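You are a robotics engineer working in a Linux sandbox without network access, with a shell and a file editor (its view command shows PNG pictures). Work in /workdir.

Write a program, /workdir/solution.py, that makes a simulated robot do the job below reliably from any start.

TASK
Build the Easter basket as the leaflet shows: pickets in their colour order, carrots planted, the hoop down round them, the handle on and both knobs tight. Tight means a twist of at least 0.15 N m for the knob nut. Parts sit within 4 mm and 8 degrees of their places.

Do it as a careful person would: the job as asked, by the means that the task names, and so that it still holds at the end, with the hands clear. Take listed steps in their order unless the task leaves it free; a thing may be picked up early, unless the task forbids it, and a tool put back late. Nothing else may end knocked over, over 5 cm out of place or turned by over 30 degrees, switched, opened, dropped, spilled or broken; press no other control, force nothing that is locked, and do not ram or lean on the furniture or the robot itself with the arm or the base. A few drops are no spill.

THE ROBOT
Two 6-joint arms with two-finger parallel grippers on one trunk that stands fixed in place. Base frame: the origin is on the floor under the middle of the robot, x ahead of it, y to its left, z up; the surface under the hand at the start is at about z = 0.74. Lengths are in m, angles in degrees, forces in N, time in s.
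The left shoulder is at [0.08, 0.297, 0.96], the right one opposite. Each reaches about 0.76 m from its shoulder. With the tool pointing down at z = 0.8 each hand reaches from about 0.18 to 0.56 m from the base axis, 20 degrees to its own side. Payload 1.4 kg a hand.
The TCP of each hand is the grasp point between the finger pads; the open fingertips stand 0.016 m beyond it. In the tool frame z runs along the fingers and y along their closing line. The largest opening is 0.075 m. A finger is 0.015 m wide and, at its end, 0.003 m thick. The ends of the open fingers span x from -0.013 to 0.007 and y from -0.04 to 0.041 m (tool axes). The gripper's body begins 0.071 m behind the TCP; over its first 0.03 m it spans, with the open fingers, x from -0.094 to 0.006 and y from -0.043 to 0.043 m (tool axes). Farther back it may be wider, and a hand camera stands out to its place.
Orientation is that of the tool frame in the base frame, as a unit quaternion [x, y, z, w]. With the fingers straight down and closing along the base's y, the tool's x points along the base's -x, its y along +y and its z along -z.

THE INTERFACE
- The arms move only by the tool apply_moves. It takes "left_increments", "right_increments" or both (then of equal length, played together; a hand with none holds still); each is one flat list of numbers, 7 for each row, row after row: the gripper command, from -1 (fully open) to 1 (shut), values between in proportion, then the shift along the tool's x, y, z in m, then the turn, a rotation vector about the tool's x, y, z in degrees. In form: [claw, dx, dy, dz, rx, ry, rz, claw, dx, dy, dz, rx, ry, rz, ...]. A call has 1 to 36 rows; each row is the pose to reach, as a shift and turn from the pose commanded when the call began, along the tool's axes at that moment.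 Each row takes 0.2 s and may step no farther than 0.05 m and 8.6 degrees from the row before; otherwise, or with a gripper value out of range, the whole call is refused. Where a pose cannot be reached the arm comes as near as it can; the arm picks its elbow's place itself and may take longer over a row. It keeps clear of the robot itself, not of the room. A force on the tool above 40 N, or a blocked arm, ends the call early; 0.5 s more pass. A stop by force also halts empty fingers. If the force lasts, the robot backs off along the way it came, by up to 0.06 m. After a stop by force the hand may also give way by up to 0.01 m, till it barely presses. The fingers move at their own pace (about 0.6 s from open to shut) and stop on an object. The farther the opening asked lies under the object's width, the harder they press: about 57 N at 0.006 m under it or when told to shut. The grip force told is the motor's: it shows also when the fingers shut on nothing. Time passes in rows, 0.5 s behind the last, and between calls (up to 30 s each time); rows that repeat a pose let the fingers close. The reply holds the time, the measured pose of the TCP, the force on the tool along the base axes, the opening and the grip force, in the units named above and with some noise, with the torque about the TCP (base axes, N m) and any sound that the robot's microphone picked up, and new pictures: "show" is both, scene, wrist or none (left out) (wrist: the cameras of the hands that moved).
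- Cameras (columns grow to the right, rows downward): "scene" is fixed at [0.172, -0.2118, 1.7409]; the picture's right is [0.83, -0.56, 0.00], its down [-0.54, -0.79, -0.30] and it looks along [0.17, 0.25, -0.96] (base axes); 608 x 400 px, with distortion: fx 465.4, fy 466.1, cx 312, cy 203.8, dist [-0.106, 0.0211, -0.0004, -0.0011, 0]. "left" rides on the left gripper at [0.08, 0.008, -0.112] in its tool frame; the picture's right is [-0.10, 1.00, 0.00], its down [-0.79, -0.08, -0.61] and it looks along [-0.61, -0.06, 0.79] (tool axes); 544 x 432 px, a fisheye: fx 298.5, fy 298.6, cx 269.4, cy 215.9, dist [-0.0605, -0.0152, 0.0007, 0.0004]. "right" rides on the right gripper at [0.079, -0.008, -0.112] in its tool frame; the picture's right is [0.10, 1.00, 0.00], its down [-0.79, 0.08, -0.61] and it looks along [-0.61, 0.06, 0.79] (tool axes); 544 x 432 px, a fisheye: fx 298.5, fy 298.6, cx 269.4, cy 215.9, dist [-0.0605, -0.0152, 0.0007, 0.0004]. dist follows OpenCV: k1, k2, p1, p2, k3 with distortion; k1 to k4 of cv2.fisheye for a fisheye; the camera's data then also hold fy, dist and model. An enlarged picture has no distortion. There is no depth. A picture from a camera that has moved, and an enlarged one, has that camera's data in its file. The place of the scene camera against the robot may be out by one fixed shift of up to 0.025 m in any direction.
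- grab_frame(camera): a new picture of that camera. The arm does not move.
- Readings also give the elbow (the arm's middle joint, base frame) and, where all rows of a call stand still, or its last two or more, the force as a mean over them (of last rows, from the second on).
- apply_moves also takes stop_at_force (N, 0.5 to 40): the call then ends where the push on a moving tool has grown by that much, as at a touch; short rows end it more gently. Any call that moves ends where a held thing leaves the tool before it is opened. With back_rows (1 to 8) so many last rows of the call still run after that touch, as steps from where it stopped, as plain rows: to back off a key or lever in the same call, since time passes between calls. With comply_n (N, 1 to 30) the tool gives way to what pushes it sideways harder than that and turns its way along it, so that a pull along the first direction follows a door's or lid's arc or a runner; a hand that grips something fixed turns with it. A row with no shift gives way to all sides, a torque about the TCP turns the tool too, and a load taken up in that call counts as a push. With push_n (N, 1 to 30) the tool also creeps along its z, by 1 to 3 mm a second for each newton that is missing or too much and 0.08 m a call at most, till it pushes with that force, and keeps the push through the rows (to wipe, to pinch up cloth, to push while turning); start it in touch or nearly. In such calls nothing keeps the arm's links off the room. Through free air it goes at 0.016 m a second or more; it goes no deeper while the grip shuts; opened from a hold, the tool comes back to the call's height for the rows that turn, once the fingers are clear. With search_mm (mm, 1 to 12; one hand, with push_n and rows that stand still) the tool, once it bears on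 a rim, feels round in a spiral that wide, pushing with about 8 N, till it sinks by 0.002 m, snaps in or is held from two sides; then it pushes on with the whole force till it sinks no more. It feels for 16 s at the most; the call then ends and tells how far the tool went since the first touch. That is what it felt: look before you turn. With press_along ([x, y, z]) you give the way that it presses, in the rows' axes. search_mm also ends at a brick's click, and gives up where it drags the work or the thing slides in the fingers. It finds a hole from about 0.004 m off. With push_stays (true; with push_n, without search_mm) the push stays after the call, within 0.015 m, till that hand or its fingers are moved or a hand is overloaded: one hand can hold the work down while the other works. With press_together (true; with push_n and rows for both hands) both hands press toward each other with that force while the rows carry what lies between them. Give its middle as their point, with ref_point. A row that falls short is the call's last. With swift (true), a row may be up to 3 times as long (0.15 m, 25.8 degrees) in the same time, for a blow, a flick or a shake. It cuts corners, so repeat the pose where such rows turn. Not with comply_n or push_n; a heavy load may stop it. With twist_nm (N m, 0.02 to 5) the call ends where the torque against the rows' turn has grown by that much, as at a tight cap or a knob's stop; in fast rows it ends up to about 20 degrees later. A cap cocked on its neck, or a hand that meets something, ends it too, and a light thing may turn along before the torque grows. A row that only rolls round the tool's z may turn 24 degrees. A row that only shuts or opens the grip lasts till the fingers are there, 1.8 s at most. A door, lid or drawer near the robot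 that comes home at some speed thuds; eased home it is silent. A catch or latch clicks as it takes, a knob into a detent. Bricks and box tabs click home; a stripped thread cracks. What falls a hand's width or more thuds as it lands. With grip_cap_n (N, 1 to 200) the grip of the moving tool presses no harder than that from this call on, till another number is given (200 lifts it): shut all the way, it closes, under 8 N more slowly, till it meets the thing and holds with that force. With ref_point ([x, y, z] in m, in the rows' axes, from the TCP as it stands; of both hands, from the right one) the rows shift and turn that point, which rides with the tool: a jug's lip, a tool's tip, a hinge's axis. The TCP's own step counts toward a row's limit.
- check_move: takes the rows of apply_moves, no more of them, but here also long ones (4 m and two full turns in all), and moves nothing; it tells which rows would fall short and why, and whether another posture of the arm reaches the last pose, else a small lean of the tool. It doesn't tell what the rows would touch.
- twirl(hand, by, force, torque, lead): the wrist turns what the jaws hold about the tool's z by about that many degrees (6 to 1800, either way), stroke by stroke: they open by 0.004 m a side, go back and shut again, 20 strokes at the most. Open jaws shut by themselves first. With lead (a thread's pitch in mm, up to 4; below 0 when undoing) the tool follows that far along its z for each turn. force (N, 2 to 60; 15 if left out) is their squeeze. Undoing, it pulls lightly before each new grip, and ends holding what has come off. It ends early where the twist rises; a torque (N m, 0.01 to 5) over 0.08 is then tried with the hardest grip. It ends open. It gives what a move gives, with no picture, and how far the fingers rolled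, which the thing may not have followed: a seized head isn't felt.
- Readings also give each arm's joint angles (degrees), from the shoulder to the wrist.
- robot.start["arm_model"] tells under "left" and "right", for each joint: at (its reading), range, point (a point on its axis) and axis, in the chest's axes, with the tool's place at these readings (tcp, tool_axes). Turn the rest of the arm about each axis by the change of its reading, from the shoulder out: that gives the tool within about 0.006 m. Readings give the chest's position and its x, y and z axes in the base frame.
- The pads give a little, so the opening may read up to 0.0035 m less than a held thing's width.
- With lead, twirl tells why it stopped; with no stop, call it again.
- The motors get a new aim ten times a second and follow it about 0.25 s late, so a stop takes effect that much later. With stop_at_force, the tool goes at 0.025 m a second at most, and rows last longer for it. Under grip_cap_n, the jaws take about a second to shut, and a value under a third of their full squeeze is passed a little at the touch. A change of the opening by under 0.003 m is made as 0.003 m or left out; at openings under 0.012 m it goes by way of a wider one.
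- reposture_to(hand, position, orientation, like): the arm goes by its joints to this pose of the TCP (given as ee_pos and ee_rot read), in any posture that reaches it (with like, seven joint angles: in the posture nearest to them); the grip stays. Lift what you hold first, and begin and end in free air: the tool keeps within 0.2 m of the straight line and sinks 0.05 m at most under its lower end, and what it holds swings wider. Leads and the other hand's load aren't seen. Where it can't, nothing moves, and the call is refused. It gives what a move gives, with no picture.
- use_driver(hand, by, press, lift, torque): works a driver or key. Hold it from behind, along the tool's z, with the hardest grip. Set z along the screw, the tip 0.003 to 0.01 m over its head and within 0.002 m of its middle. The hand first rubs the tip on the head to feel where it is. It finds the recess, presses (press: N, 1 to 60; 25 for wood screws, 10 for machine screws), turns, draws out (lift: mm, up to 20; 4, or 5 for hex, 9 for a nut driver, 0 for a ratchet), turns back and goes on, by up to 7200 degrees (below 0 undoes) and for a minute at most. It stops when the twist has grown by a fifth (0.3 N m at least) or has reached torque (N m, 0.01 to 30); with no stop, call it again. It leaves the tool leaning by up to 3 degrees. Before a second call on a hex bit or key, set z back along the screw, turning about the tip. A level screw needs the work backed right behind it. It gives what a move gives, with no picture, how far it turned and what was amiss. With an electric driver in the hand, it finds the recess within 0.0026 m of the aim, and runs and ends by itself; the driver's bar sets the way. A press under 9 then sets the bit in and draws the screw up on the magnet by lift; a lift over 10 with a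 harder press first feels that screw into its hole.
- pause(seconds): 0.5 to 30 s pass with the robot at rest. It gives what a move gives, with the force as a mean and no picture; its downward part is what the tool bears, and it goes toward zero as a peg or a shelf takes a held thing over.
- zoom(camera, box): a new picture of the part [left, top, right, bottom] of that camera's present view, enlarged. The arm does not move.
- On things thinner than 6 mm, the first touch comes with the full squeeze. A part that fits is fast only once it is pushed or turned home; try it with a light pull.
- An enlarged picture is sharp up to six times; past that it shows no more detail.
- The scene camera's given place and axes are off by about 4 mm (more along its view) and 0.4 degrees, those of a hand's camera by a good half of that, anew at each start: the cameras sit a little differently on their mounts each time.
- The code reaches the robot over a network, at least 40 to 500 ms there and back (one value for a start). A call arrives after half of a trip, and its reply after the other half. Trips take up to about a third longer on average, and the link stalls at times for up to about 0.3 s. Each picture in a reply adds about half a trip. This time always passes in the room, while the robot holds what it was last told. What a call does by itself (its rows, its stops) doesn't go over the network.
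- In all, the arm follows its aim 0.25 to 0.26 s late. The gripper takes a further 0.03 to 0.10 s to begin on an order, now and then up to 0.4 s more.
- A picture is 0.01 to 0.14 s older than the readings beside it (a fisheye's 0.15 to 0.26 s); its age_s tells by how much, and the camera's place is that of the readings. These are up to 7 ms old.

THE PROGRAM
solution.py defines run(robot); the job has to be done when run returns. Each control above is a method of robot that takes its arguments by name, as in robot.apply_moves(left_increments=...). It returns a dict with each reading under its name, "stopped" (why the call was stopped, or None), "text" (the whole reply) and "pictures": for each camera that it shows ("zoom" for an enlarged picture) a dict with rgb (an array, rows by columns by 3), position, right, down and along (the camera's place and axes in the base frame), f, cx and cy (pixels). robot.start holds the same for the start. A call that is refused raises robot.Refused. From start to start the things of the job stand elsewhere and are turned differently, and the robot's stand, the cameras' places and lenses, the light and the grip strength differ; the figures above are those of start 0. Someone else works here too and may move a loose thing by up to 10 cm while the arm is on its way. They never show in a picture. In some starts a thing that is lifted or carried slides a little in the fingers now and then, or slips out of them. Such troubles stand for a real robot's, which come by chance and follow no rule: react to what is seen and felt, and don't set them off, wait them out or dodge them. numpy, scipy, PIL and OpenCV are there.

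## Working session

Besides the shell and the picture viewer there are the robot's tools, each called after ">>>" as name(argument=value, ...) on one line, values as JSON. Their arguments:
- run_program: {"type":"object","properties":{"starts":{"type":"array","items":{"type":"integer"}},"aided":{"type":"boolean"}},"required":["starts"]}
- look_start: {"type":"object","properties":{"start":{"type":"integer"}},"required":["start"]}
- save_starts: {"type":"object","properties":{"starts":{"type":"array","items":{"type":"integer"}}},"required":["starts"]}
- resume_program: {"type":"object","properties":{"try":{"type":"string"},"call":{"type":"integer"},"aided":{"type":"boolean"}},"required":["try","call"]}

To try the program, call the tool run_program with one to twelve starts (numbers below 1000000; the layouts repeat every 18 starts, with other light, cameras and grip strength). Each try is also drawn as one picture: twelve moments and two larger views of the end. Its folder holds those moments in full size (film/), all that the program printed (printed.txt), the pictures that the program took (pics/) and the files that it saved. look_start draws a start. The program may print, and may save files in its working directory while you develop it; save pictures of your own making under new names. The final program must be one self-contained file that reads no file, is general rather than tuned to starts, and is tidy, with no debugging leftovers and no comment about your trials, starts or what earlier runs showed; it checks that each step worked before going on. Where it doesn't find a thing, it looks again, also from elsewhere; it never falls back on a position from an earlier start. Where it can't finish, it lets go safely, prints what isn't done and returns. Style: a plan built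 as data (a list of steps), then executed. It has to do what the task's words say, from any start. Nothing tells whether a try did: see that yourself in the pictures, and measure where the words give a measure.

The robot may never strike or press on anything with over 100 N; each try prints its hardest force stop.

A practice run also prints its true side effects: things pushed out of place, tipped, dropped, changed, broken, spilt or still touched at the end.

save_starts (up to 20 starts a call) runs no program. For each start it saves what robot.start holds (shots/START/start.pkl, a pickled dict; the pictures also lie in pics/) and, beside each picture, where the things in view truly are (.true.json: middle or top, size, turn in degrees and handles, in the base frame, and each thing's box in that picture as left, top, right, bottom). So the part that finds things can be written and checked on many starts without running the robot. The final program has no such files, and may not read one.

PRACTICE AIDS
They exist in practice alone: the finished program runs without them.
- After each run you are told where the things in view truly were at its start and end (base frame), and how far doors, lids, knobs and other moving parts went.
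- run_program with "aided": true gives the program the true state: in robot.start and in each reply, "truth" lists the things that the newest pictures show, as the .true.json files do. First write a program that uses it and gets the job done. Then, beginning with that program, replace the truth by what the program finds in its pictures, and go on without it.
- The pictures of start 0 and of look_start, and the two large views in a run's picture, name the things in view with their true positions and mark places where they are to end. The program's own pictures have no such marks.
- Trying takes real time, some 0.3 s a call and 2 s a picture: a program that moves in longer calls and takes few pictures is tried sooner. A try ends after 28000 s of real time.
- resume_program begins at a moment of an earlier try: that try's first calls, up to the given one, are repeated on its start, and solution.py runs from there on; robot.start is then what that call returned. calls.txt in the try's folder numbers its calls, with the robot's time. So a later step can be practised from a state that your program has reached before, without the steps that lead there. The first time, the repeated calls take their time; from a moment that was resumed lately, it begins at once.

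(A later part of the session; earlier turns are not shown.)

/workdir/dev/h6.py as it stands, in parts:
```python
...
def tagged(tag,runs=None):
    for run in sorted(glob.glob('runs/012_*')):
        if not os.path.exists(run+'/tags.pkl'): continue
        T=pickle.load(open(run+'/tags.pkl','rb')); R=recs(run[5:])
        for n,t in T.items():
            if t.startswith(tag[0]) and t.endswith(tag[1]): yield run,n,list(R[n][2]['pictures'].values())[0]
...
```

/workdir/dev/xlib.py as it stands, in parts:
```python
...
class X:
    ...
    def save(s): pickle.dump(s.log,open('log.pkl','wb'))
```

```bash
cd /workdir && cat src/e_belief.py src/f_cell.py
```

```text
# ---------------------------------------------------------------- what is believed

def doubt(millimetres, degrees):
    """The covariance of a nudge, from its spreads along and about the three axes."""
    return np.diag(np.r_[np.broadcast_to(millimetres, 3) * MM, np.broadcast_to(degrees, 3) * DEG] ** 2)


def seen_from(a):
    """Turns a nudge of a frame into the nudge of the frame that rides on it at a."""
    back, (x, y, z) = a[:3, :3].T, a[:3, 3]
    return np.block([[back, back @ np.array([[0, z, -y], [-z, 0, x], [y, -x, 0]])], [np.zeros((3, 3)), back]])


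class Belief:
    """One Kalman filter over the errors of the arms, the cameras and all things."""

    def __init__(self):
        self.cover, self.members = np.zeros((0, 0)), []

    def enrol(self, member, cover):
        start = len(self.cover)
        self.cover = block_diag(self.cover, cover)
        self.members.append(member)
        return slice(start, len(self.cover))

    def relation(self, a, b):
        """The pose of b in a (None: the room), and how it hangs on the errors."""
        if a is None:
            return b.pose(), b.slope()
        place = inverse(a.pose()) @ b.pose()
        return place, b.slope() - seen_from(place) @ a.slope()

    def expect(self, a, b):
        place, slope = self.relation(a, b)
        return place, slope @ self.cover @ slope.T

    def learn(self, a, b, place, information, pull=np.zeros(6)):
        """Take in that b is at `place` in a."""
        total = np.zeros(len(self.cover))
        for _ in range(3):
            now, slope = self.relation(a, b)
            shared = self.cover @ slope.T
            gain = shared @ np.linalg.inv(information @ slope @ shared + np.eye(6))
            step = gain @ (information @ (gap(now, place) + slope @ total) + pull) - total
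            total += step
            for member in self.members:
                member.correct(step[member.block])
        self.cover = self.cover - gain @ information @ shared.T
        self.cover = (self.cover + self.cover.T) / 2


class Node:
    """A frame that is believed to be at `at` in its parent."""

    def __init__(self, belief, at, cover, parent=None):
        self.belief, self.at, self.parent = belief, at, parent
        self.block = belief.enrol(self, cover)

    def pose(self):
        return self.parent.pose() @ self.at if self.parent else self.at

    def slope(self):
        slope = seen_from(self.at) @ self.parent.slope() if self.parent else np.zeros((6, len(self.belief.cover)))
        slope[:, self.block] += np.eye(6)
        return slope

    def correct(self, step):
        self.at = nudged(self.at, step)

    def loosen(self, cover):
        self.belief.cover[self.block, self.block] += cover

    def put(self, parent, at, cover):
        self.parent, self.at = parent, at
        self.belief.cover[self.block] = self.belief.cover[:, self.block] = 0
        self.loosen(cover)

    def pass_to(self, parent):
        """Ride on another parent from now on, without moving."""
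        at, slope = self.belief.relation(parent, self)
        change = np.eye(len(self.belief.cover))
        change[self.block] = slope
        self.belief.cover = change @ self.belief.cover @ change.T
        self.parent, self.at = parent, at

    def rides_on(self, other):
        return self.parent is not None and (self.parent is other or self.parent.rides_on(other))


class Thing(Node):
    def __init__(self, belief, name, kind, shape):
        super().__init__(belief, np.eye(4), np.zeros((6, 6)))
        self.name, self.kind, self.shape, self.found = name, kind, shape, False


class Arm:
    """Where the tool truly is, given the motors' readings: a model whose errors the pictures teach."""

    SPREADS = {"offset": np.array([1.5, 1.2, 1.5, 2.5, 2.5, 1.5]), "scale": np.full(6, 0.012),
               "sag": np.array([0, 0.1, 0.3, 0.5, 0.2, 0]), "backlash": np.full(6, 0.04),
               "footing": np.r_[np.array([6, 4, 3]) * MM, np.array([0.35, 0.35, 0]) * DEG],
               "lean": np.array([0.5, 1.2, 0.3, 0.4, 1.0, 0.2]) * DEG,
               "hand": np.r_[np.full(3, 0.5 * MM), np.array([0.2, 0.2, 0.8]) * DEG],
               "slack": np.r_[np.full(3, 0.45 * MM), np.full(3, 0.13 * DEG)]}
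    BACKLASH = np.array([0.16, 0.08, 0.04, 0.03, 0.07, 0.04])
    MIDDLE = np.array([0, 30, 75, 60, 0, 0])
    WEIGHTS = ((1, (0, 0, 0.13), 14), (2, (0.12, 0, 0.05), 10), (3, (0, 0, -0.05), 4.5), (4, (0, 0, 0), 4), (5, (0, 0, -0.07), 7))

    def __init__(self, belief, name, q):
        self.belief, self.name, self.parent = belief, name, None
        self.q, self.play = q, np.zeros(6)
        self.spread = np.array(list(self.SPREADS.values()))
        self.error = np.zeros(self.spread.size)
        self.block = belief.enrol(self, np.eye(self.spread.size))
        self._pose = self._slope = None

    def weight_on_joints(self, q):
        frames, torque = links(self.name, q), np.zeros(6)
        for link, point, weight in self.WEIGHTS:
            place = carry(frames[link], point)
            for j in range(1, min(link, 4) + 1):
                lever, axis = place - frames[j][:3, 3], frames[j][:3, 0 if j == 4 else 1]
                torque[j] += weight * (lever[0] * axis[1] - lever[1] * axis[0])
        return torque

    def truly(self, q, play, error=None, load=None):
        error = self.error if error is None else error
        load = self.weight_on_joints(q) if load is None else load
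        offset, scale, sag, backlash, footing, lean, hand, slack = error.reshape(-1, 6) * self.spread
        frames = links(self.name, q + offset + scale * (q - self.MIDDLE) + sag * load - (self.BACKLASH + backlash) * play)
        tool = frames[-1]
        tool[:3, :3] = turn(frames[0][:3, :3] @ lean[:3] + lean[3:]) @ tool[:3, :3]
        foot = shift(*SHOULDER_AT[self.name])
        return nudged(nudged(foot, footing) @ inverse(foot) @ tool, hand + slack)

    def reading_for(self, target, play=np.zeros(6)):
        """The joint readings at which the tool is truly at the target."""
        told = target
        for _ in range(4):
            q = joints_for(self.name, told)
            told = tool_at(self.name, q) @ inverse(self.truly(q, play)) @ target
        return joints_for(self.name, told)

    def pose(self):
        if self._pose is None:
            self._pose = self.truly(self.q, self.play)
        return self._pose

    def slope(self):
        if self._slope is None:
            load = self.weight_on_joints(self.q)
            self._slope = np.array([gap(self.pose(), self.truly(self.q, self.play, self.error + step, load)) / 1e-3
                                    for step in np.eye(len(self.error)) * 1e-3]).T
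        slope = np.zeros((6, len(self.belief.cover)))
        slope[:, self.block] = self._slope
        return slope

    def correct(self, step):
        self.error, self._pose = self.error + step, None

    def rides_on(self, other):
        return False

    def moved_to(self, q):
        change = q - self.q
        kept = np.exp(-np.linalg.norm(change) / 12 - min(np.linalg.norm(change), 0.5) / 10)
        slack = slice(self.block.stop - 6, self.block.stop)
        self.belief.cover[slack] *= kept
        self.belief.cover[:, slack] *= kept
        self.belief.cover[slack, slack] += np.eye(6) * (1 - kept ** 2)
        self.error[-6:] *= kept
        self.q, self.play = q, np.clip(self.play + change / 0.15, -1, 1)
        self._pose = self._slope = None


# ---------------------------------------------------------------- moving and looking

class Trouble(Exception):
    """A step did not go as meant; it may be tried again."""


def told_pose(reply, hand):
    return pose(Rotation.from_quat(reply[hand + "_ee_rot"]).as_matrix(), reply[hand + "_ee_pos"])


class Hand(Arm):
    """An arm with its gripper, led so that the friction of its joints is made up for."""

    FRICTION = np.array([0.27, 0.75, 0.45, 0.55, 0.48, 0.4])

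    def __init__(self, cell, name, reply):
        super().__init__(cell.belief, name, joints_for(name, told_pose(reply, name)))
        self.cell, self.aim, self.opening = cell, told_pose(reply, name), 75.0
        self.lead = np.array([-self.FRICTION, self.FRICTION]) + (0, -0.05, -0.15, 0, 0, 0)
        self.width = reply[name + "_width"] / MM

    def held(self):
        return next((t for t in self.cell.things if t.parent is self), None)

    def body(self, opening=None):
        parts = [(hand_shape(round(self.width if opening is None else opening)), np.eye(4))]
        return Body(parts + [(t.shape, inverse(self.pose()) @ t.pose()) for t in self.cell.things if t.rides_on(self)])

    def aims(self, path):
        """The commands that bring the joints through these readings, and the way each joint goes last."""
        rest, way, aims = self.q.copy(), np.zeros(6), []
        for q in path:
            moves = abs(q - rest) > 0.025
            way, rest = np.where(moves, np.sign(q - rest), way), np.where(moves, q, rest)
            aims.append(tool_at(self.name, rest + self.lead.mean(0) + way * (self.lead[1] - self.lead[0]) / 2))
        return aims, way

    def send(self, aims, openings, **options):
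        """Command these poses, one row each; returns the last reply."""
        todo = list(zip(aims, openings))
        while todo:
            rows, last = [], np.zeros(6)
            while todo and len(rows) < 36 * 7 and np.linalg.norm(last[3:]) < 130 * DEG:
                step = gap(self.aim, todo[0][0])
                size = max(np.linalg.norm((step - last)[:3]) / 0.048, np.linalg.norm((step - last)[3:]) / (8.3 * DEG), 1)
                last = last + (step - last) / size
                self.opening = todo[0][1] if size > 1 else todo.pop(0)[1]
                rows += [1 - self.opening / 37.5, *last[:3], *last[3:] / DEG]
            reply = self.cell.call("apply_moves", **{self.name + "_increments": [float(v) for v in rows]}, **options)
            self.aim = nudged(self.aim, last)
            if reply["stopped"]:
                self.aim = tool_at(self.name, self.q + self.lead.mean(0))
                break
        return reply

    def follow(self, path, opening=None, **options):
        aims, way = self.aims(path)
        reply = self.send(aims, [self.opening if opening is None else opening] * len(aims), **options)
        return reply, way

    def line(self, target, stride, start=None):
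        """Joint readings along a straight line to a true pose, that far apart."""
        start = self.pose() if start is None else start
        step = gap(start, target)
        n = int(max(np.linalg.norm(step[:3]), np.linalg.norm(step[3:]) * 0.15) / stride) + 1
        play = np.clip(self.play + (self.reading_for(target, self.play) - self.q) / 0.15, -1, 1)
        return [self.reading_for(blend(start, target, k / n), play) for k in range(1, n + 1)]

    def glide(self, target, stride=6 * MM, free=True, **options):
        """Go straight to a true pose; in free air, learn from what is missing at the end."""
        path = self.line(target, stride)
        if min(slack_of(self.name, tool_at(self.name, q)) for q in path) < -2:
            raise Trouble("out of reach")
        reply, way = self.follow(path, **options)
        if free and not reply["stopped"]:
            missing = np.clip(path[-1] - self.q, -0.4, 0.4) * abs(way)
            self.lead += missing * np.where([way < 0, way > 0], 0.7, 0.3)
        return reply

    def grip(self, opening, **options):
        return self.send([self.aim], [opening], **options)

    def raised(self, tool, height):
        """That much higher, with the fingers swung outward as far as the reach asks."""
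        out = unit((tool[:3, 3] - SHOULDER_AT[self.name]) * (1, 1, 0))
        tools = np.array([pose(turn(np.cross(out, (0, 0, a * DEG))) @ tool[:3, :3], tool[:3, 3] + (0, 0, height))
                          for a in range(0, 70, 2)])
        slack = self.slack(tools)
        return tools[np.argmax(slack >= min(4, slack.max()))]

    def slack(self, tools):
        """Degrees left to the nearest joint limit at these true poses."""
        offset, lean = self.error.reshape(-1, 6)[[0, 5]] * self.spread[[0, 5]]
        q = joints_for(self.name, tools) - offset
        return np.minimum(q - JOINT_LOW, JOINT_HIGH - q).min(-1)

    def detours(self, target):
        """Lists of poses by which the hand might get to the target, the plainest first."""
        start, rng = self.pose(), np.random.default_rng(0)
        ends = sorted((start[2, 3], target[2, 3]))
        yield [target]
        for top in (ends[0] + 0.03, ends[0] + 0.06, *(ends[1] + np.array([0.02, 0.04, 0.07, 0.1, 0.13, 0.16, 0.2]))):
            up, down = ([self.raised(end, h) for h in np.linspace(0, top - end[2, 3], int((top - end[2, 3]) / 0.03) + 2)[1:]]
                        if top > end[2, 3] else [] for end in (start, target))
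            yield up + down[::-1] + [target]
        for _ in range(150):
            up, down = ([self.raised(shift(*aside * part) @ end, rise * part) for part in (0.3, 1)]
                        for end, aside, rise in zip((start, target), rng.normal(size=(2, 2)) * 0.03, rng.uniform(0.03, 0.2, 2)))
            yield up + down[::-1] + [target]

    def route(self, target, opening=None):
        """Joint readings, one to a row, of a way to the target that keeps clear of everything."""
        body, cloud = self.body(max(self.width, opening or 0) if opening else None), self.cell.cloud(self)
        ends = [(end[:3, 3], body.clearance(end, cloud)) for end in (self.pose(), target)]

        def rows(vias):
            path, here = [], self.q
            for via in vias:
                there, part = self.reading_for(via), 0.0
                if (there < JOINT_LOW - 2).any() or (there > JOINT_HIGH + 2).any():
                    return None
                sweep = sum(np.linalg.norm(gap(tool_at(self.name, here), tool_at(self.name, there)).reshape(2, 3), axis=1) * (1, 0.12))
                while part < 1:
                    tool = self.truly(here + (there - here) * part, self.play)
                    room = body.clearance(tool, cloud, 50 * MM)
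                    if room < min(14 * MM, *(0.7 * c - MM + 0.15 * np.linalg.norm(tool[:3, 3] - p) for p, c in ends)):
                        return None
                    part = min(1, part + min(max(0.8 * room, 6 * MM) / (sweep + 1e-6), 7 / (abs(there - here).max() + 1e-6)))
                    path.append(here + (there - here) * part)
                here = there
            return path

        path = next(filter(None, map(rows, self.detours(target))), None)
        if path is None:
            raise Trouble("no free way")
        return path

    def travel(self, target, opening=None):
        path = self.route(target, opening)
        reply, _ = self.follow(path + path[-1:], opening)
        if reply["stopped"]:
            raise Trouble("stopped on the way: " + reply["stopped"])


class Cell:
    """The robot, its cameras and the things before it."""

    def __init__(self, robot):
        self.robot, self.belief, self.things = robot, Belief(), []
        self.hands = {name: Hand(self, name, robot.start) for name in HANDS}
        self.lenses = {name: Lens(picture) for name, picture in robot.start["pictures"].items()}
        self.balance = {name: table_tone(picture) for name, picture in robot.start["pictures"].items()}
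        self.mounts = {name: inverse(told_pose(robot.start, name)) @ self.lenses[name].told for name in HANDS}
        self.cameras = {name: Node(self.belief, self.mounts[name], doubt(2.2, 0.25), self.hands[name]) for name in HANDS}
        self.cameras["scene"] = Node(self.belief, self.lenses["scene"].told, doubt(15, 0.5))

    def add(self, name, kind, shape):
        self.things.append(Thing(self.belief, name, kind, shape))
        return self.things[-1]

    def call(self, method, **arguments):
        reply = getattr(self.robot, method)(**arguments)
        for name, hand in self.hands.items():
            if name + "_ee_pos" in reply:
                hand.moved_to(joints_for(name, told_pose(reply, name)))
                hand.width = reply[name + "_width"] / MM
        return reply

    def cloud(self, hand, without=()):
        """Surface points of all that stands in this hand's way."""
        parts = [carry(t.pose(), t.shape.skin) for t in self.things
                 if t.found and not t.rides_on(hand) and t not in without]
        parts += [carry(other.pose(), hand_shape(round(other.width)).skin[::3])
                  for other in self.hands.values() if other is not hand]
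        return np.vstack(parts)

    def view(self, camera, points=None):
        """A new picture, enlarged on these points of the room if any are given."""
        if points is None:
            picture = self.call("grab_frame", camera=camera)["pictures"][camera]
        else:
            lens = self.lenses[camera]
            pixels = lens.project(carry(inverse(self.cameras[camera].pose()), points))
            half = np.clip(np.ptp(pixels, axis=0).max() / 2 + 10, 46, 150)
            middle = np.clip((pixels.min(0) + pixels.max(0)) / 2, half, lens.size - half)
            picture = self.call("zoom", camera=camera, box=[int(v) for v in (*middle - half, *middle + half)])["pictures"]["zoom"]
        view = View(camera, picture, self.balance[camera])
        if camera in self.hands:
            self.hands[camera].moved_to(joints_for(camera, view.told @ inverse(self.mounts[camera])))
        return view

    def fit(self, view, node, shape, guess=None, looser=0.0):
        camera = self.cameras[view.camera]
        expected, spread = self.belief.expect(camera, node)
        back = inverse(camera.pose())
        others = [(t.shape, (inverse(node.pose()) if t.rides_on(node) else back) @ t.pose(), t.rides_on(node))
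                  for t in self.things if t.found and t is not node]
        others += [(hand_shape(round(h.width)), back @ h.pose(), False) for h in self.hands.values() if h is not node]
        return track(view, shape, expected if guess is None else back @ guess, spread + looser + doubt(0.15, 0.1), others)

    def accept(self, view, node, fit):
        soften = np.linalg.inv(np.eye(6) + fit.information @ doubt(0.08, 0.06))
        self.belief.learn(self.cameras[view.camera], node, fit.place, soften @ fit.information, soften @ fit.pull)

    def measure(self, view, thing, share=0.72):
        """Learn a thing's pose from a view; False if the view doesn't show it about where it is believed."""
        fit = self.fit(view, thing, thing.shape)
        if fit.share >= share:
            self.accept(view, thing, fit)
        return fit.share >= share

    def measure_fingers(self, view):
        hand = self.hands[view.camera]
        fit = self.fit(view, hand, hand_shape(round(hand.width)))
        if fit.share > 0.7:
            self.accept(view, hand, fit)
```

```bash
cd /workdir && cat build.sh dev/rec.py dev/setup.py dev/dv.py dev/x3.py dev/h6.py dev/c2.py
```

```text
#!/bin/sh
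cd /workdir && cat src/[a-y]_*.py "$@" > solution.py && python3 -c "import ast;ast.parse(open('/workdir/solution.py').read())"


# ---- dev harness
import pickle, time, traceback, os, json, glob
np.set_printoptions(precision=3, suppress=True, linewidth=170)
U6 = np.r_[[MM] * 3, [DEG] * 3]
import builtins
_LOG = open('log.txt', 'w')
def print(*a, **k): builtins.print(*a, file=_LOG, flush=True)
class Rec:
    def __init__(s, robot):
        s.r, s.start, s.Refused, s.n, s.t0, s.busy = robot, robot.start, robot.Refused, 0, time.time(), 0
        s.f = open('rec.pkl', 'wb'); pickle.dump(('start', {}, robot.start), s.f); s.truth = robot.start.get('truth'); s.last = robot.start
    def __getattr__(s, m):
        if m.startswith('__'): raise AttributeError(m)
        def call(**kw):
            t = time.time(); s.n += 1
            r = getattr(s.r, m)(**kw); s.busy += time.time() - t
            pickle.dump((m, kw, r), s.f); s.f.flush()
            if r.get('truth'): s.truth = r['truth']
            if 'clock' in r and 'left_ee_pos' in r: s.last = r
            odd = [l for l in r['text'].split('\n') if l and not l.startswith(('clock', 'left', 'right', 'chest', 'every row'))]
            if r.get('stopped') or (odd and m not in ('zoom', 'grab_frame')): print('   [%d] %s' % (s.n, m), r.get('stopped'), ' | '.join(odd)[:400])
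            return r
        return call
    def __reduce__(s): return (int, (0,))
def dump_fit(cell, view, node, shape, fit, before):
    name = getattr(node, 'name', '?')
    g = gap(before, fit.place) / U6
    print('   [%d] see %s %s share %.2f n %d moved %s' % (cell.robot.n, view.camera[0], name, fit.share, fit.count, g.round(1)))
    if hasattr(fit, 'outline'):
        if not hasattr(view, 'im'): view.im = cv2.resize(np.clip(view.rgb * 1.25, 0, 255).astype(np.uint8), None, fx=1.5, fy=1.5, interpolation=cv2.INTER_CUBIC)
        for p, l in zip(fit.outline.pixel, fit.like.max(1)):
            cv2.circle(view.im, tuple((((p + .5) * 1.5 - .5) * 16).round().astype(int).tolist()), 12, (0, 255, 0) if l > .4 else (255, 0, 0), -1, cv2.LINE_AA, 4)
        os.makedirs('ov', exist_ok=True); cv2.imwrite('ov/%03d.jpg' % cell.robot.n, view.im[..., ::-1])
_fit = Cell.fit
def _logged_fit(self, view, node, shape, *a, **k):
    before = self.belief.expect(self.cameras[view.camera], node)[0]
    fit = _fit(self, view, node, shape, *a, **k); dump_fit(self, view, node, shape, fit, before); return fit
Cell.fit = _logged_fit
def truth_of(cell, name, near):
    T = [t for t in (cell.robot.truth or []) if t['name'].endswith(name)]
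    return min(T, key=lambda t: np.linalg.norm(np.array(t['centre']) - near)) if T else None

RACK = list(zip([(x, y) for x in (-66, -22, 22, 66) for y in (-26, 26)], ("yellow", "blue", "yellow", "blue", "lilac", "pink", "pink", "lilac")))
def setup(robot, s):
    robot = Rec(robot); cell = Cell(robot)
    T = {}
    for f in glob.glob(f'/workdir/shots/{s}/pics/*.true.json'):
        for t in json.load(open(f))['things']: T[t['name'], tuple(t['centre'])] = t
    g = lambda n: [t for k, t in T.items() if k[0].endswith(n)]
    D = doubt((6, 6, .2), (.05, .05, 2)); th = {}
    def put(name, kind, shape, parent, at, d=D):
        t = th[name] = cell.add(name, kind, shape); t.put(parent, at, d); t.found = True; return t
    for n, mk in (('base', base_shape), ('hoop', hoop_shape), ('handle', handle_shape)):
        t = g(n)[0]; put(n, n, mk(), None, lying(*t['centre'][:2], wrapped(t['yaw'], 180)))
    for i, t in enumerate(g('nut')): put('nut%d' % i, 'nut', nut_shape(), None, lying(*t['centre'][:2], 0))
    P = g('picket'); r = put('rack', 'rack', rack_shape(170, 100), None, lying(*np.mean([t['centre'][:2] for t in P], 0), P[0]['yaw'] + 90))
    for i, ((x, y), c) in enumerate(RACK): put('%s%d' % (c, i), 'picket', picket_shape(c), r, shift(x * MM, y * MM, 6 * MM) @ about('z', 90), doubt((.3, .3, .2), (1.5, 1, 1)))
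    P = g('carrot'); r = put('crack', 'rack', rack_shape(160, 48, 18), None, lying(*np.mean([t['centre'][:2] for t in P], 0), P[0]['yaw']))
    for i, x in enumerate((-56, 0, 56)): put('carrot%d' % i, 'carrot', carrot_shape(), r, shift(x * MM, 0, 6 * MM), doubt((.5, .5, .2), (1.5, 1.5, .01)))
    return cell, th
PARK = {'left': shift(.25, .45, 1.0) @ grasp_frame(30), 'right': shift(.25, -.45, 1.0) @ grasp_frame(-30)}
def box_of(*things): return np.vstack([carry(t.pose(), t.shape.corners) for t in things])
def status(hand, tag, target=None):
    r = hand.cell.robot.last
    e = '' if target is None else 'err %s' % np.r_[(hand.pose()[:3, 3] - target[:3, 3]) / MM, gap(target, hand.pose())[3:] / DEG].round(2)
    print('[%d] t%.0f' % (hand.cell.robot.n, r['clock']), tag, e, 'F', r[hand.name + '_force'], 'M', r[hand.name + '_moment'], 'w', r[hand.name + '_width'], r[hand.name + '_grip_force'])
class _P(pickle.Pickler):
    def persistent_id(s, o):
        if isinstance(o, Rec): return 'Rec!'
        if isinstance(o, type) and globals().get(o.__name__) is o and o.__module__ == Cell.__module__: return o.__name__
class _U(pickle.Unpickler):
    def persistent_load(s, n): return None if n == 'Rec!' else globals()[n]
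def checkpoint(cell, th, name):
    with open('cp_%s.pkl' % name, 'wb') as f: _P(f).dump((cell, th, cell.robot.n))
    print('CHECKPOINT', name, cell.robot.n)
def restore(robot, path):
    cell, th, n = _U(open(path, 'rb')).load(); cell.robot = Rec(robot); cell.robot.n = n; return cell, th
def start_no(): return int(os.getcwd().split('start')[-1])
import glob,pickle,json,sys,time
for f in sorted(glob.glob('/workdir/src/[a-y]_*.py')): exec(compile(open(f).read(),f,'exec'),globals())
from PIL import Image
sys.path.insert(0,"/workdir"); from sheet import sheet
np.set_printoptions(precision=4,suppress=True,linewidth=170)
def xload(run): return [l for l in pickle.load(open(run+'/log.pkl','rb')) if l[0]=='pic']
def rd(r,h): return pose(Rotation.from_quat(r[h+'_ee_rot']).as_matrix(),r[h+'_ee_pos'])
def cam_spread(place,dp,da):
    """covariance of object nudges from a camera error dp (m), da (deg) about a point 0.13 ahead"""
    J=np.array([gap(place,shift(0,0,.13)@nudged(np.eye(4),e*1e-5)@shift(0,0,-.13)@place)/1e-5 for e in np.eye(6)]).T
    return J@np.diag([dp]*3+[da*DEG]*3)**2@J.T
def draw(view,items,k=2,gain=1.25):
    im=cv2.resize(np.clip(view.rgb*gain,0,255).astype(np.uint8),None,fx=k,fy=k,interpolation=cv2.INTER_CUBIC)
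    for sh,place,oth,col in items:
        o=Outline(view,sh,place,oth,5000)
        for p in o.pixel: cv2.circle(im,tuple((((p+.5)*k-.5)*16).round().astype(int).tolist()),10,col,-1,cv2.LINE_AA,4)
    return im
def recs(run):
    out=[];f=open(f'/workdir/runs/{run}/rec.pkl','rb')
    while True:
        try: out.append(pickle.load(f))
        except EOFError: return out
def jac(h,q):
    L=links(h,q);ax=[2,1,1,1,0,2];p=L[-1][:3,3]
    return np.array([np.r_[np.cross(L[j][:3,ax[j]],p-L[j][:3,3]),L[j][:3,ax[j]]] for j in range(6)]).T
def history(run,h):
    R=recs(run);aim=told_pose(R[0][2],h);out=[]
    for n,(m,kw,r) in enumerate(R):
        path=[]
        if m=='apply_moves' and h+'_increments' in kw:
            rows=np.array(kw[h+'_increments']).reshape(-1,7)
            path=[joints_for(h,nudged(aim,np.r_[w[1:4],w[4:]*DEG])) for w in rows]
            aim=nudged(aim,np.r_[rows[-1,1:4],rows[-1,4:]*DEG])
        if h+'_ee_pos' in r and h+'_force' in r:
            q=joints_for(h,told_pose(r,h));tau=jac(h,q).T@np.r_[r[h+'_force'],r[h+'_moment']]
            out.append(dict(n=n,q=q,c=joints_for(h,aim),tau=tau,path=path,t=r['clock'],r=r,m=m,kw=kw))
    return out

def survey(cell, th):
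    L, R = cell.hands['left'], cell.hands['right']; base, rack = th['base'], th['rack']
    R.travel(PARK['right'])
    for tgt, yaw, tilt in ((base, -30, 15), (rack, 20, 5), (base, 10, 20)):
        L.travel(shift(*tgt.pose()[:2, 3], .96) @ about('z', yaw) @ shift(-.02) @ grasp_frame(0, tilt))
        v = cell.view('left'); cell.measure_fingers(v)
        for o in (base, rack): cell.measure(v, o)
def along(hand, poses, **o):
    play = hand.play.copy(); path = []; q = hand.q
    for p in poses:
        n = hand.reading_for(p, play); play = np.clip(play + (n - q) / .15, -1, 1); q = hand.reading_for(p, play); path.append(q)
    return hand.follow(path, **o)[0]
def pecks(robot):
    cell, th = setup(robot, 5); survey(cell, th)
    L = cell.hands['left']; base, rack = th['base'], th['rack']
    p = th['lilac4']
    G = shift(0, 0, 77 * MM) @ grasp_frame(180, 12) @ shift(z=-6 * MM)
    L.travel(shift(z=.035) @ p.pose() @ G, 20); v = cell.view('left', box_of(p, rack)); cell.measure(v, rack); cell.measure(v, p)
    L.glide(p.pose() @ G); L.grip(0)
    p.pass_to(L); p.loosen(doubt((1, 1, 1), (2, 2, 2)))
    L.glide(shift(z=.025) @ L.pose(), 4 * MM, free=False)
    S = shift(15.5 * MM, 43 * MM, 18 * MM) @ about('z', 180)
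    seat = lambda h, D=np.eye(4): base.pose() @ S @ shift(z=h * MM) @ D @ inverse(p.at)
    rel = lambda D=np.eye(4): (gap(base.pose() @ S, p.pose() @ inverse(D)) / U6).round(2)
    def look():
        v = cell.view('left', carry(base.pose() @ S, block((-.04, .04), (-.03, .03), (0, .06)))); cell.measure(v, base); cell.measure(v, p)
    L.travel(seat(15)); v = cell.view('left', box_of(p, base)); cell.measure(v, base); cell.measure(v, p)
    checkpoint(cell, th, 'over')
    C = shift(12.5 * MM)
    rng = np.random.default_rng(0)
    for trial in range(9):
        for mode in 'ABCD':
            D = shift(-2.5 * MM) @ C @ about('y', 8) @ inverse(C) if mode in 'BD' else np.eye(4)
            L.glide(seat(9, D), 3 * MM, free=False); base.loosen(doubt((.5, .5, 0), (0, 0, .3))); p.loosen(doubt(.2, .3)); look()
            L.glide(seat(2, D), 2 * MM); a = rel(D)
            if mode in 'AB': along(L, [seat(h, D) for h in (1, 0, -1, -2, -3, -4)])
            else:
                zs = np.linspace(1, -4, 17); k = np.arange(17)
                ys = 1.0 * np.sin(k * np.pi / 4); xs = 0.8 * np.sin(k * np.pi / 2.67) * (mode == 'C')
                along(L, [seat(h, shift(x * MM, y * MM) @ D) for h, x, y in zip(zs, xs, ys)])
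            b = rel(D); F = cell.robot.last['left_force']
            along(L, [seat(h, blend(D, np.eye(4), k)) for h, k in ((-4.5, .2), (-5, .4), (-5.5, .6), (-6, .8), (-7, 1), (-8, 1))]) if b[2] < -2.2 else None
            c = rel(); print('TRIAL', mode, 'IN ' if c[2] < -5.5 else 'out', a[[0, 1, 2, 5]], b[:3], F, c[:3], cell.robot.last['left_force'])
            L.glide(shift(z=(3 - c[2]) * MM) @ L.pose(), 2 * MM, free=False)
    print('lead', L.lead)
    r = robot.check_move(left_increments=[1, 0, 0, 0, 0, 0, 0]); print(r.keys(), r['text'])
    for k in range(3):
        a = tool_at('left', L.q + (1, -2, 1, 1, 1, 1) if k != 1 else L.q)
        r = cell.call('reposture_to', hand='left', position=[float(x) for x in a[:3, 3]], orientation=[float(x) for x in Rotation.from_matrix(a[:3, :3]).as_quat()])
        print(r['text'][:200]); print('after reposture', L.q - joints_for('left', a)); L.aim = a
        T = shift(.004, .004, .01) @ L.pose(); L.glide(T, free=False); status(L, 'next', T)
def others(robot):
    cell, th = setup(robot, 5); survey(cell, th)
    L, R = cell.hands['left'], cell.hands['right']; base = th['base']
    for n, t in th.items(): print(n, t.pose()[:3, 3], round(yaw_of(t.pose())))
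    def look(H, *things, zoom=None):
        v = cell.view(H.name, zoom)
        if zoom is None and not H.held(): cell.measure_fingers(v)
        return [cell.measure(v, t) for t in things]
    def best(H, t, goal, grasps):
        c = [(min(H.slack(t.pose() @ G), H.slack(goal @ Y @ G), 12) - cost, G, Y) for G, cost in grasps for Y in (np.eye(4), about('z', 180))]
        s, G, Y = max(c, key=lambda c: c[0]); print('slack', s); return G, Y
    def take(H, t, G, opening):
        H.travel(shift(z=.06) @ t.pose() @ G, opening); look(H, t)
        H.glide(shift(z=.035) @ t.pose() @ G); look(H, t, zoom=box_of(t))
        H.glide(t.pose() @ G); H.grip(0); status(H, 'closed', t.pose() @ G)
        t.pass_to(H); t.loosen(doubt(1, 2)); H.glide(shift(z=.025) @ H.pose(), 4 * MM, free=False); status(H, 'lifted')
    c = th['carrot0']; goal = base.pose() @ shift(0, 0, 6 * MM)
    y0, y1 = yaw_of(c.pose()), yaw_of(goal)
    G = shift(z=64 * MM) @ grasp_frame(-90 - y0, 5)
    look(L, th['crack']); take(L, c, G, 40)
    G = c.at; seat = lambda h: base.pose() @ shift(z=(18 + h) * MM) @ about('z', y0 + 90 - y1) @ inverse(c.at)
    L.travel(seat(15)); look(L, base, c); L.glide(seat(5)); look(L, base, c, zoom=box_of(c))
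    for h in (-4, -10, -14, -18):
        L.glide(seat(h), 2 * MM, free=False); status(L, 'down %d %s' % (h, (gap(base.pose(), c.pose()) / U6).round(1)))
    L.grip(40); c.pass_to(base); c.loosen(doubt(1, 3)); L.glide(shift(z=.05) @ L.pose(), free=False); look(L, base, c)
    L.travel(PARK['left']); checkpoint(cell, th, 'carrot')
    hoop = th['hoop']
    for yaw, tilt in ((0, 10), (40, 15)):
        R.travel(shift(*hoop.pose()[:2, 3], .93) @ about('z', yaw) @ shift(-.02) @ grasp_frame(0, tilt)); look(R, hoop, base)
    G, Y = best(R, hoop, base.pose() @ shift(z=.16), [(shift(0, s * 49.25 * MM, 13 * MM) @ grasp_frame(y, t) @ shift(z=-6 * MM), t / 10) for s in (-1, 1) for y in (0, 180) for t in (0, 10, 20, 30)])
    take(R, hoop, G, 20)
    seat = lambda h: base.pose() @ shift(z=h * MM) @ Y @ inverse(hoop.at)
    rel = lambda t: (gap(base.pose() @ Y, t.pose()) / U6).round(2)
    R.travel(seat(170)); look(R, base, hoop); R.glide(seat(158)); look(R, base, hoop); print(rel(hoop), (np.sqrt(np.diag(cell.belief.expect(base, hoop)[1])) / U6).round(2))
    checkpoint(cell, th, 'hoopover')
    for h in (145, 137, 128, 120, 108, 100):
        R.glide(seat(h), 2 * MM, free=False); status(R, 'down %d %s' % (h, rel(hoop)))
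        if h in (137, 128): base.loosen(doubt((1, 1, 0), (0, 0, .5))); hoop.loosen(doubt(.5, 2)); look(R, base, hoop); print(rel(hoop))
    R.grip(20); hoop.put(base, shift(z=62.5 * MM) @ Y, doubt((.5, .5, 10), 2)); R.glide(shift(z=.05) @ R.pose(), free=False); look(R, base, hoop); print(rel(hoop))
    checkpoint(cell, th, 'hoop')
    print('real', time.time() - cell.robot.t0, cell.robot.busy)
def run(robot):
    (pecks if start_no() == 5 else others)(robot)
from dv import *
import os
def tagged(tag,runs=None):
    for run in sorted(glob.glob('runs/012_*')):
        if not os.path.exists(run+'/tags.pkl'): continue
        T=pickle.load(open(run+'/tags.pkl','rb')); R=recs(run[5:])
        for n,t in T.items():
            if t.startswith(tag[0]) and t.endswith(tag[1]): yield run,n,list(R[n][2]['pictures'].values())[0]
if __name__=='__main__':
    rows=[]
    for tag in (('nut','zoom'),('carrot','zoom'),('handle','zoom'),('hoop','zoom')):
        ims=[cv2.resize(p['rgb'],(220,220),interpolation=cv2.INTER_AREA) for _,_,p in tagged(tag)][:8]
        rows.append(np.hstack(ims+[ims[0]*0]*(8-len(ims))))
    Image.fromarray(np.vstack(rows)).save('v/s.png')
    ims=[p['rgb'][60:330,100:440] for _,_,p in tagged(('leaflet',''))]; ims+=[ims[0]*0]*(10-len(ims))
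    Image.fromarray(np.vstack([np.hstack(ims[:5]),np.hstack(ims[5:10])])).save('v/t.png')
from dv import *
import inspect
from scipy.spatial import cKDTree
OBJ={0:{'base':lying(.502,-.021,167),'hoop':lying(.487,-.214,-142),'handle':lying(.332,-.064,73),'picket':lying(.449,.273,-2),'carrot':lying(.258,.171,84),'nut':lying(.299,-.285,0),'nut2':lying(.382,.107,0)},
 7:{'base':lying(.477,.036,-24),'hoop':lying(.491,-.183,121),'handle':lying(.281,-.073,-104),'picket':lying(.4658,.2105,3),'carrot':lying(.299,.146,-68),'nut':lying(.291,-.225,0),'nut2':lying(.361,-.146,0)}}
MK={'base':base_shape,'hoop':hoop_shape,'handle':handle_shape,'picket':picket_rack_shape,'carrot':carrot_rack_shape,'nut':nut_shape,'nut2':nut_shape}
def views(n,runs=(('007',0),('007',7)),any=False):
    out=[]
    for run,s in runs:
        S=pickle.load(open(f'shots/{s}/start.pkl','rb'));bal={c:table_tone(S['pictures'][c]) for c in S['pictures']}
        for l in xload(f'runs/{run}_start{s}'):
            if (l[6]!=n and not any) or l[1]=='scene':continue
            v=View(l[1],l[3],bal[l[1]]);g=inverse(v.told)@OBJ[s][n]
            oth=[(hand_shape(l[4][l[1]+'_width']),inverse(v.told)@rd(l[4],l[1]))]
            v.s=s;v.l=l
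            if v.shows(g[:3,3],40): out.append((v,g,cam_spread(g,0.006,3),oth))
    return out
def refine(mk,par,V,rounds=4,lam=0.3):
    places=[None]*len(V)
    for it in range(rounds):
        sh=mk(**par);names=list(par);alt=[mk(**{**par,k:par[k]+0.1}) for k in names]
        A=np.eye(len(names))*lam;b=np.zeros(len(names));shares=[];rms=[]
        for i,(v,g,sp,oth) in enumerate(V):
            f=track(v,sh,g,sp,oth) if places[i] is None else follow(v,sh,places[i],g,sp,oth)
            places[i]=f.place;shares.append(f.share)
            if f.share<0.5:continue
            o=Outline(v,sh,f.place,oth,2000);off,sc=o.candidates(v,5)
            like=sc*np.exp(-.5*(off/(3 if it<rounds-2 else 1.5))**2);w=like.max(1);r=off[np.arange(len(w)),like.argmax(1)]
            J=[]
            for a in alt:
                o2=Outline(v,a,f.place,oth,5000)
                d,j=cKDTree(np.c_[o2.point/MM,o2.normal*2]).query(np.c_[o.point/MM,o.normal*2])
                J.append(np.where(d<0.4,((o2.pixel[j]-o.pixel)*o.normal).sum(1)/0.1,0))
            J=np.c_[np.array(J).T,o.slope];H=J.T*w@J;g_=J.T@(w*r);n=len(names)
            H[n:,n:]+=np.linalg.inv(sp)*5;K=H[:n,n:]@np.linalg.inv(H[n:,n:])
            A+=H[:n,:n]-K@H[n:,:n];b+=g_[:n]-K@g_[n:];rms.append(np.sqrt((w*r*r).sum()/w.sum()))
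        d=np.linalg.solve(A,b)
        par={k:round(float(par[k]+x),2) for k,x in zip(names,d)}
    print(par,'\n sd',(np.sqrt(np.diag(np.linalg.inv(A)))).round(2),'share',np.round(np.percentile(shares,[0,20,50]),2),'rms %.2f'%np.mean(rms),len(V))
    return par,places
def defaults(mk): return {k:p.default for k,p in inspect.signature(mk).parameters.items() if p.default is not inspect._empty}
if __name__=='__main__':
    refine(base_shape,defaults(base_shape),views('base')[::2])
    refine(hoop_shape,defaults(hoop_shape),views('hoop'))
    refine(handle_shape,defaults(handle_shape),views('handle'))
    refine(picket_rack_shape,defaults(picket_rack_shape),views('picket'),6)
```

View /workdir/v/t.png

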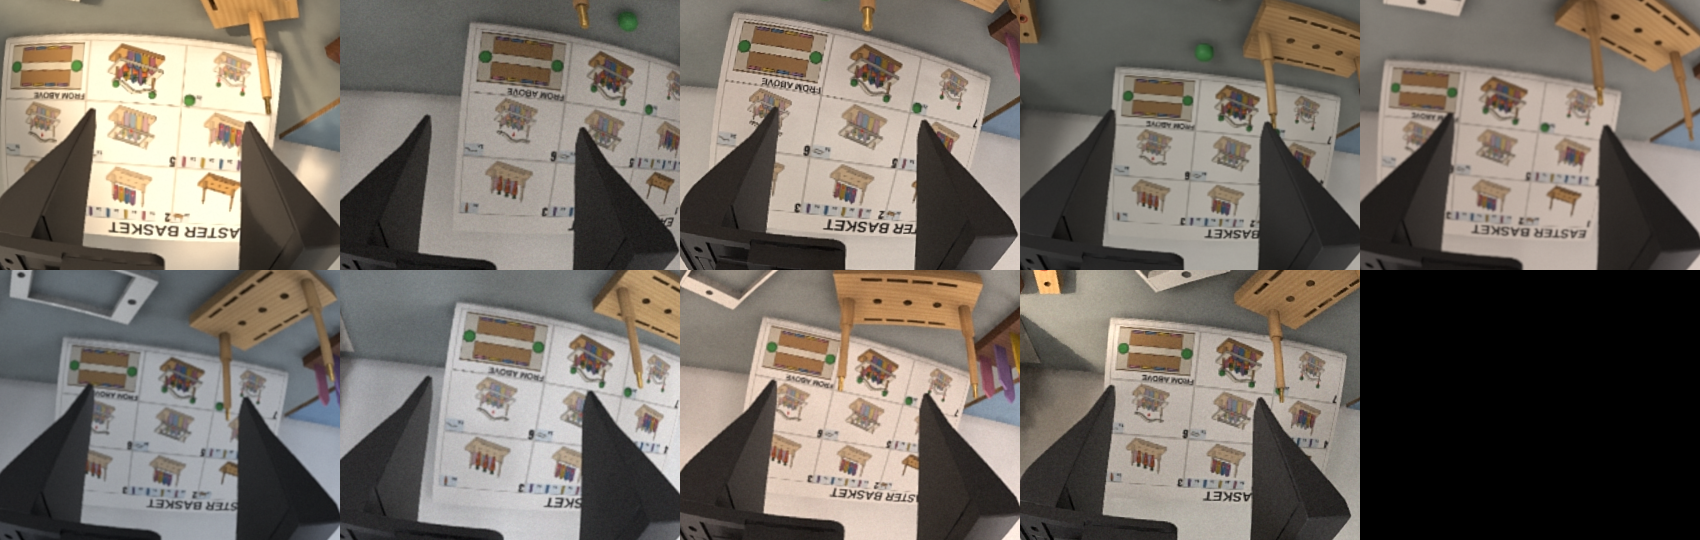

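View /workdir/start0/pics/000_scene.png

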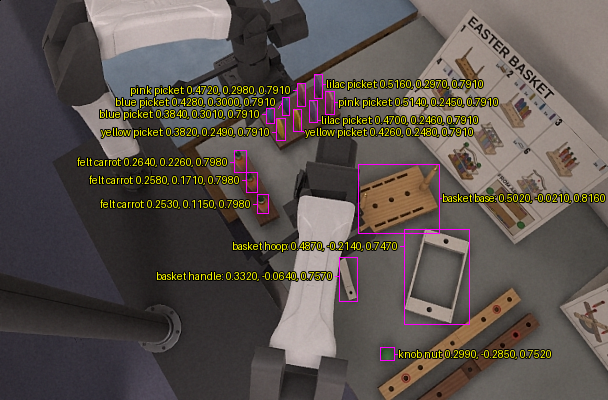

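```bash
cd /workdir && cat > dev/h7.py <<'EOF'
from h6 import *
C=[(45,68),(180,58),(95,48),(140,92),(50,88),(100,92),(165,62),(122,78),(140,78)]
ims=[]
for (run,n,p),(x,y) in zip(tagged(('leaflet','')),C):
    x+=100;y+=60
    c=p['rgb'][y-42:y+42,x-56:x+56].astype(np.float32)
    c=c/np.percentile(c.reshape(-1,3),92,axis=0)*235
    ims.append(cv2.resize(np.clip(c,0,255).astype(np.uint8),None,fx=4,fy=4,interpolation=cv2.INTER_CUBIC))
Image.fromarray(np.vstack([np.hstack(ims[i:i+3]) for i in (0,3,6)])).save('v/t.png')
EOF
python3 dev/h7.py
```

```text
(no output)
```

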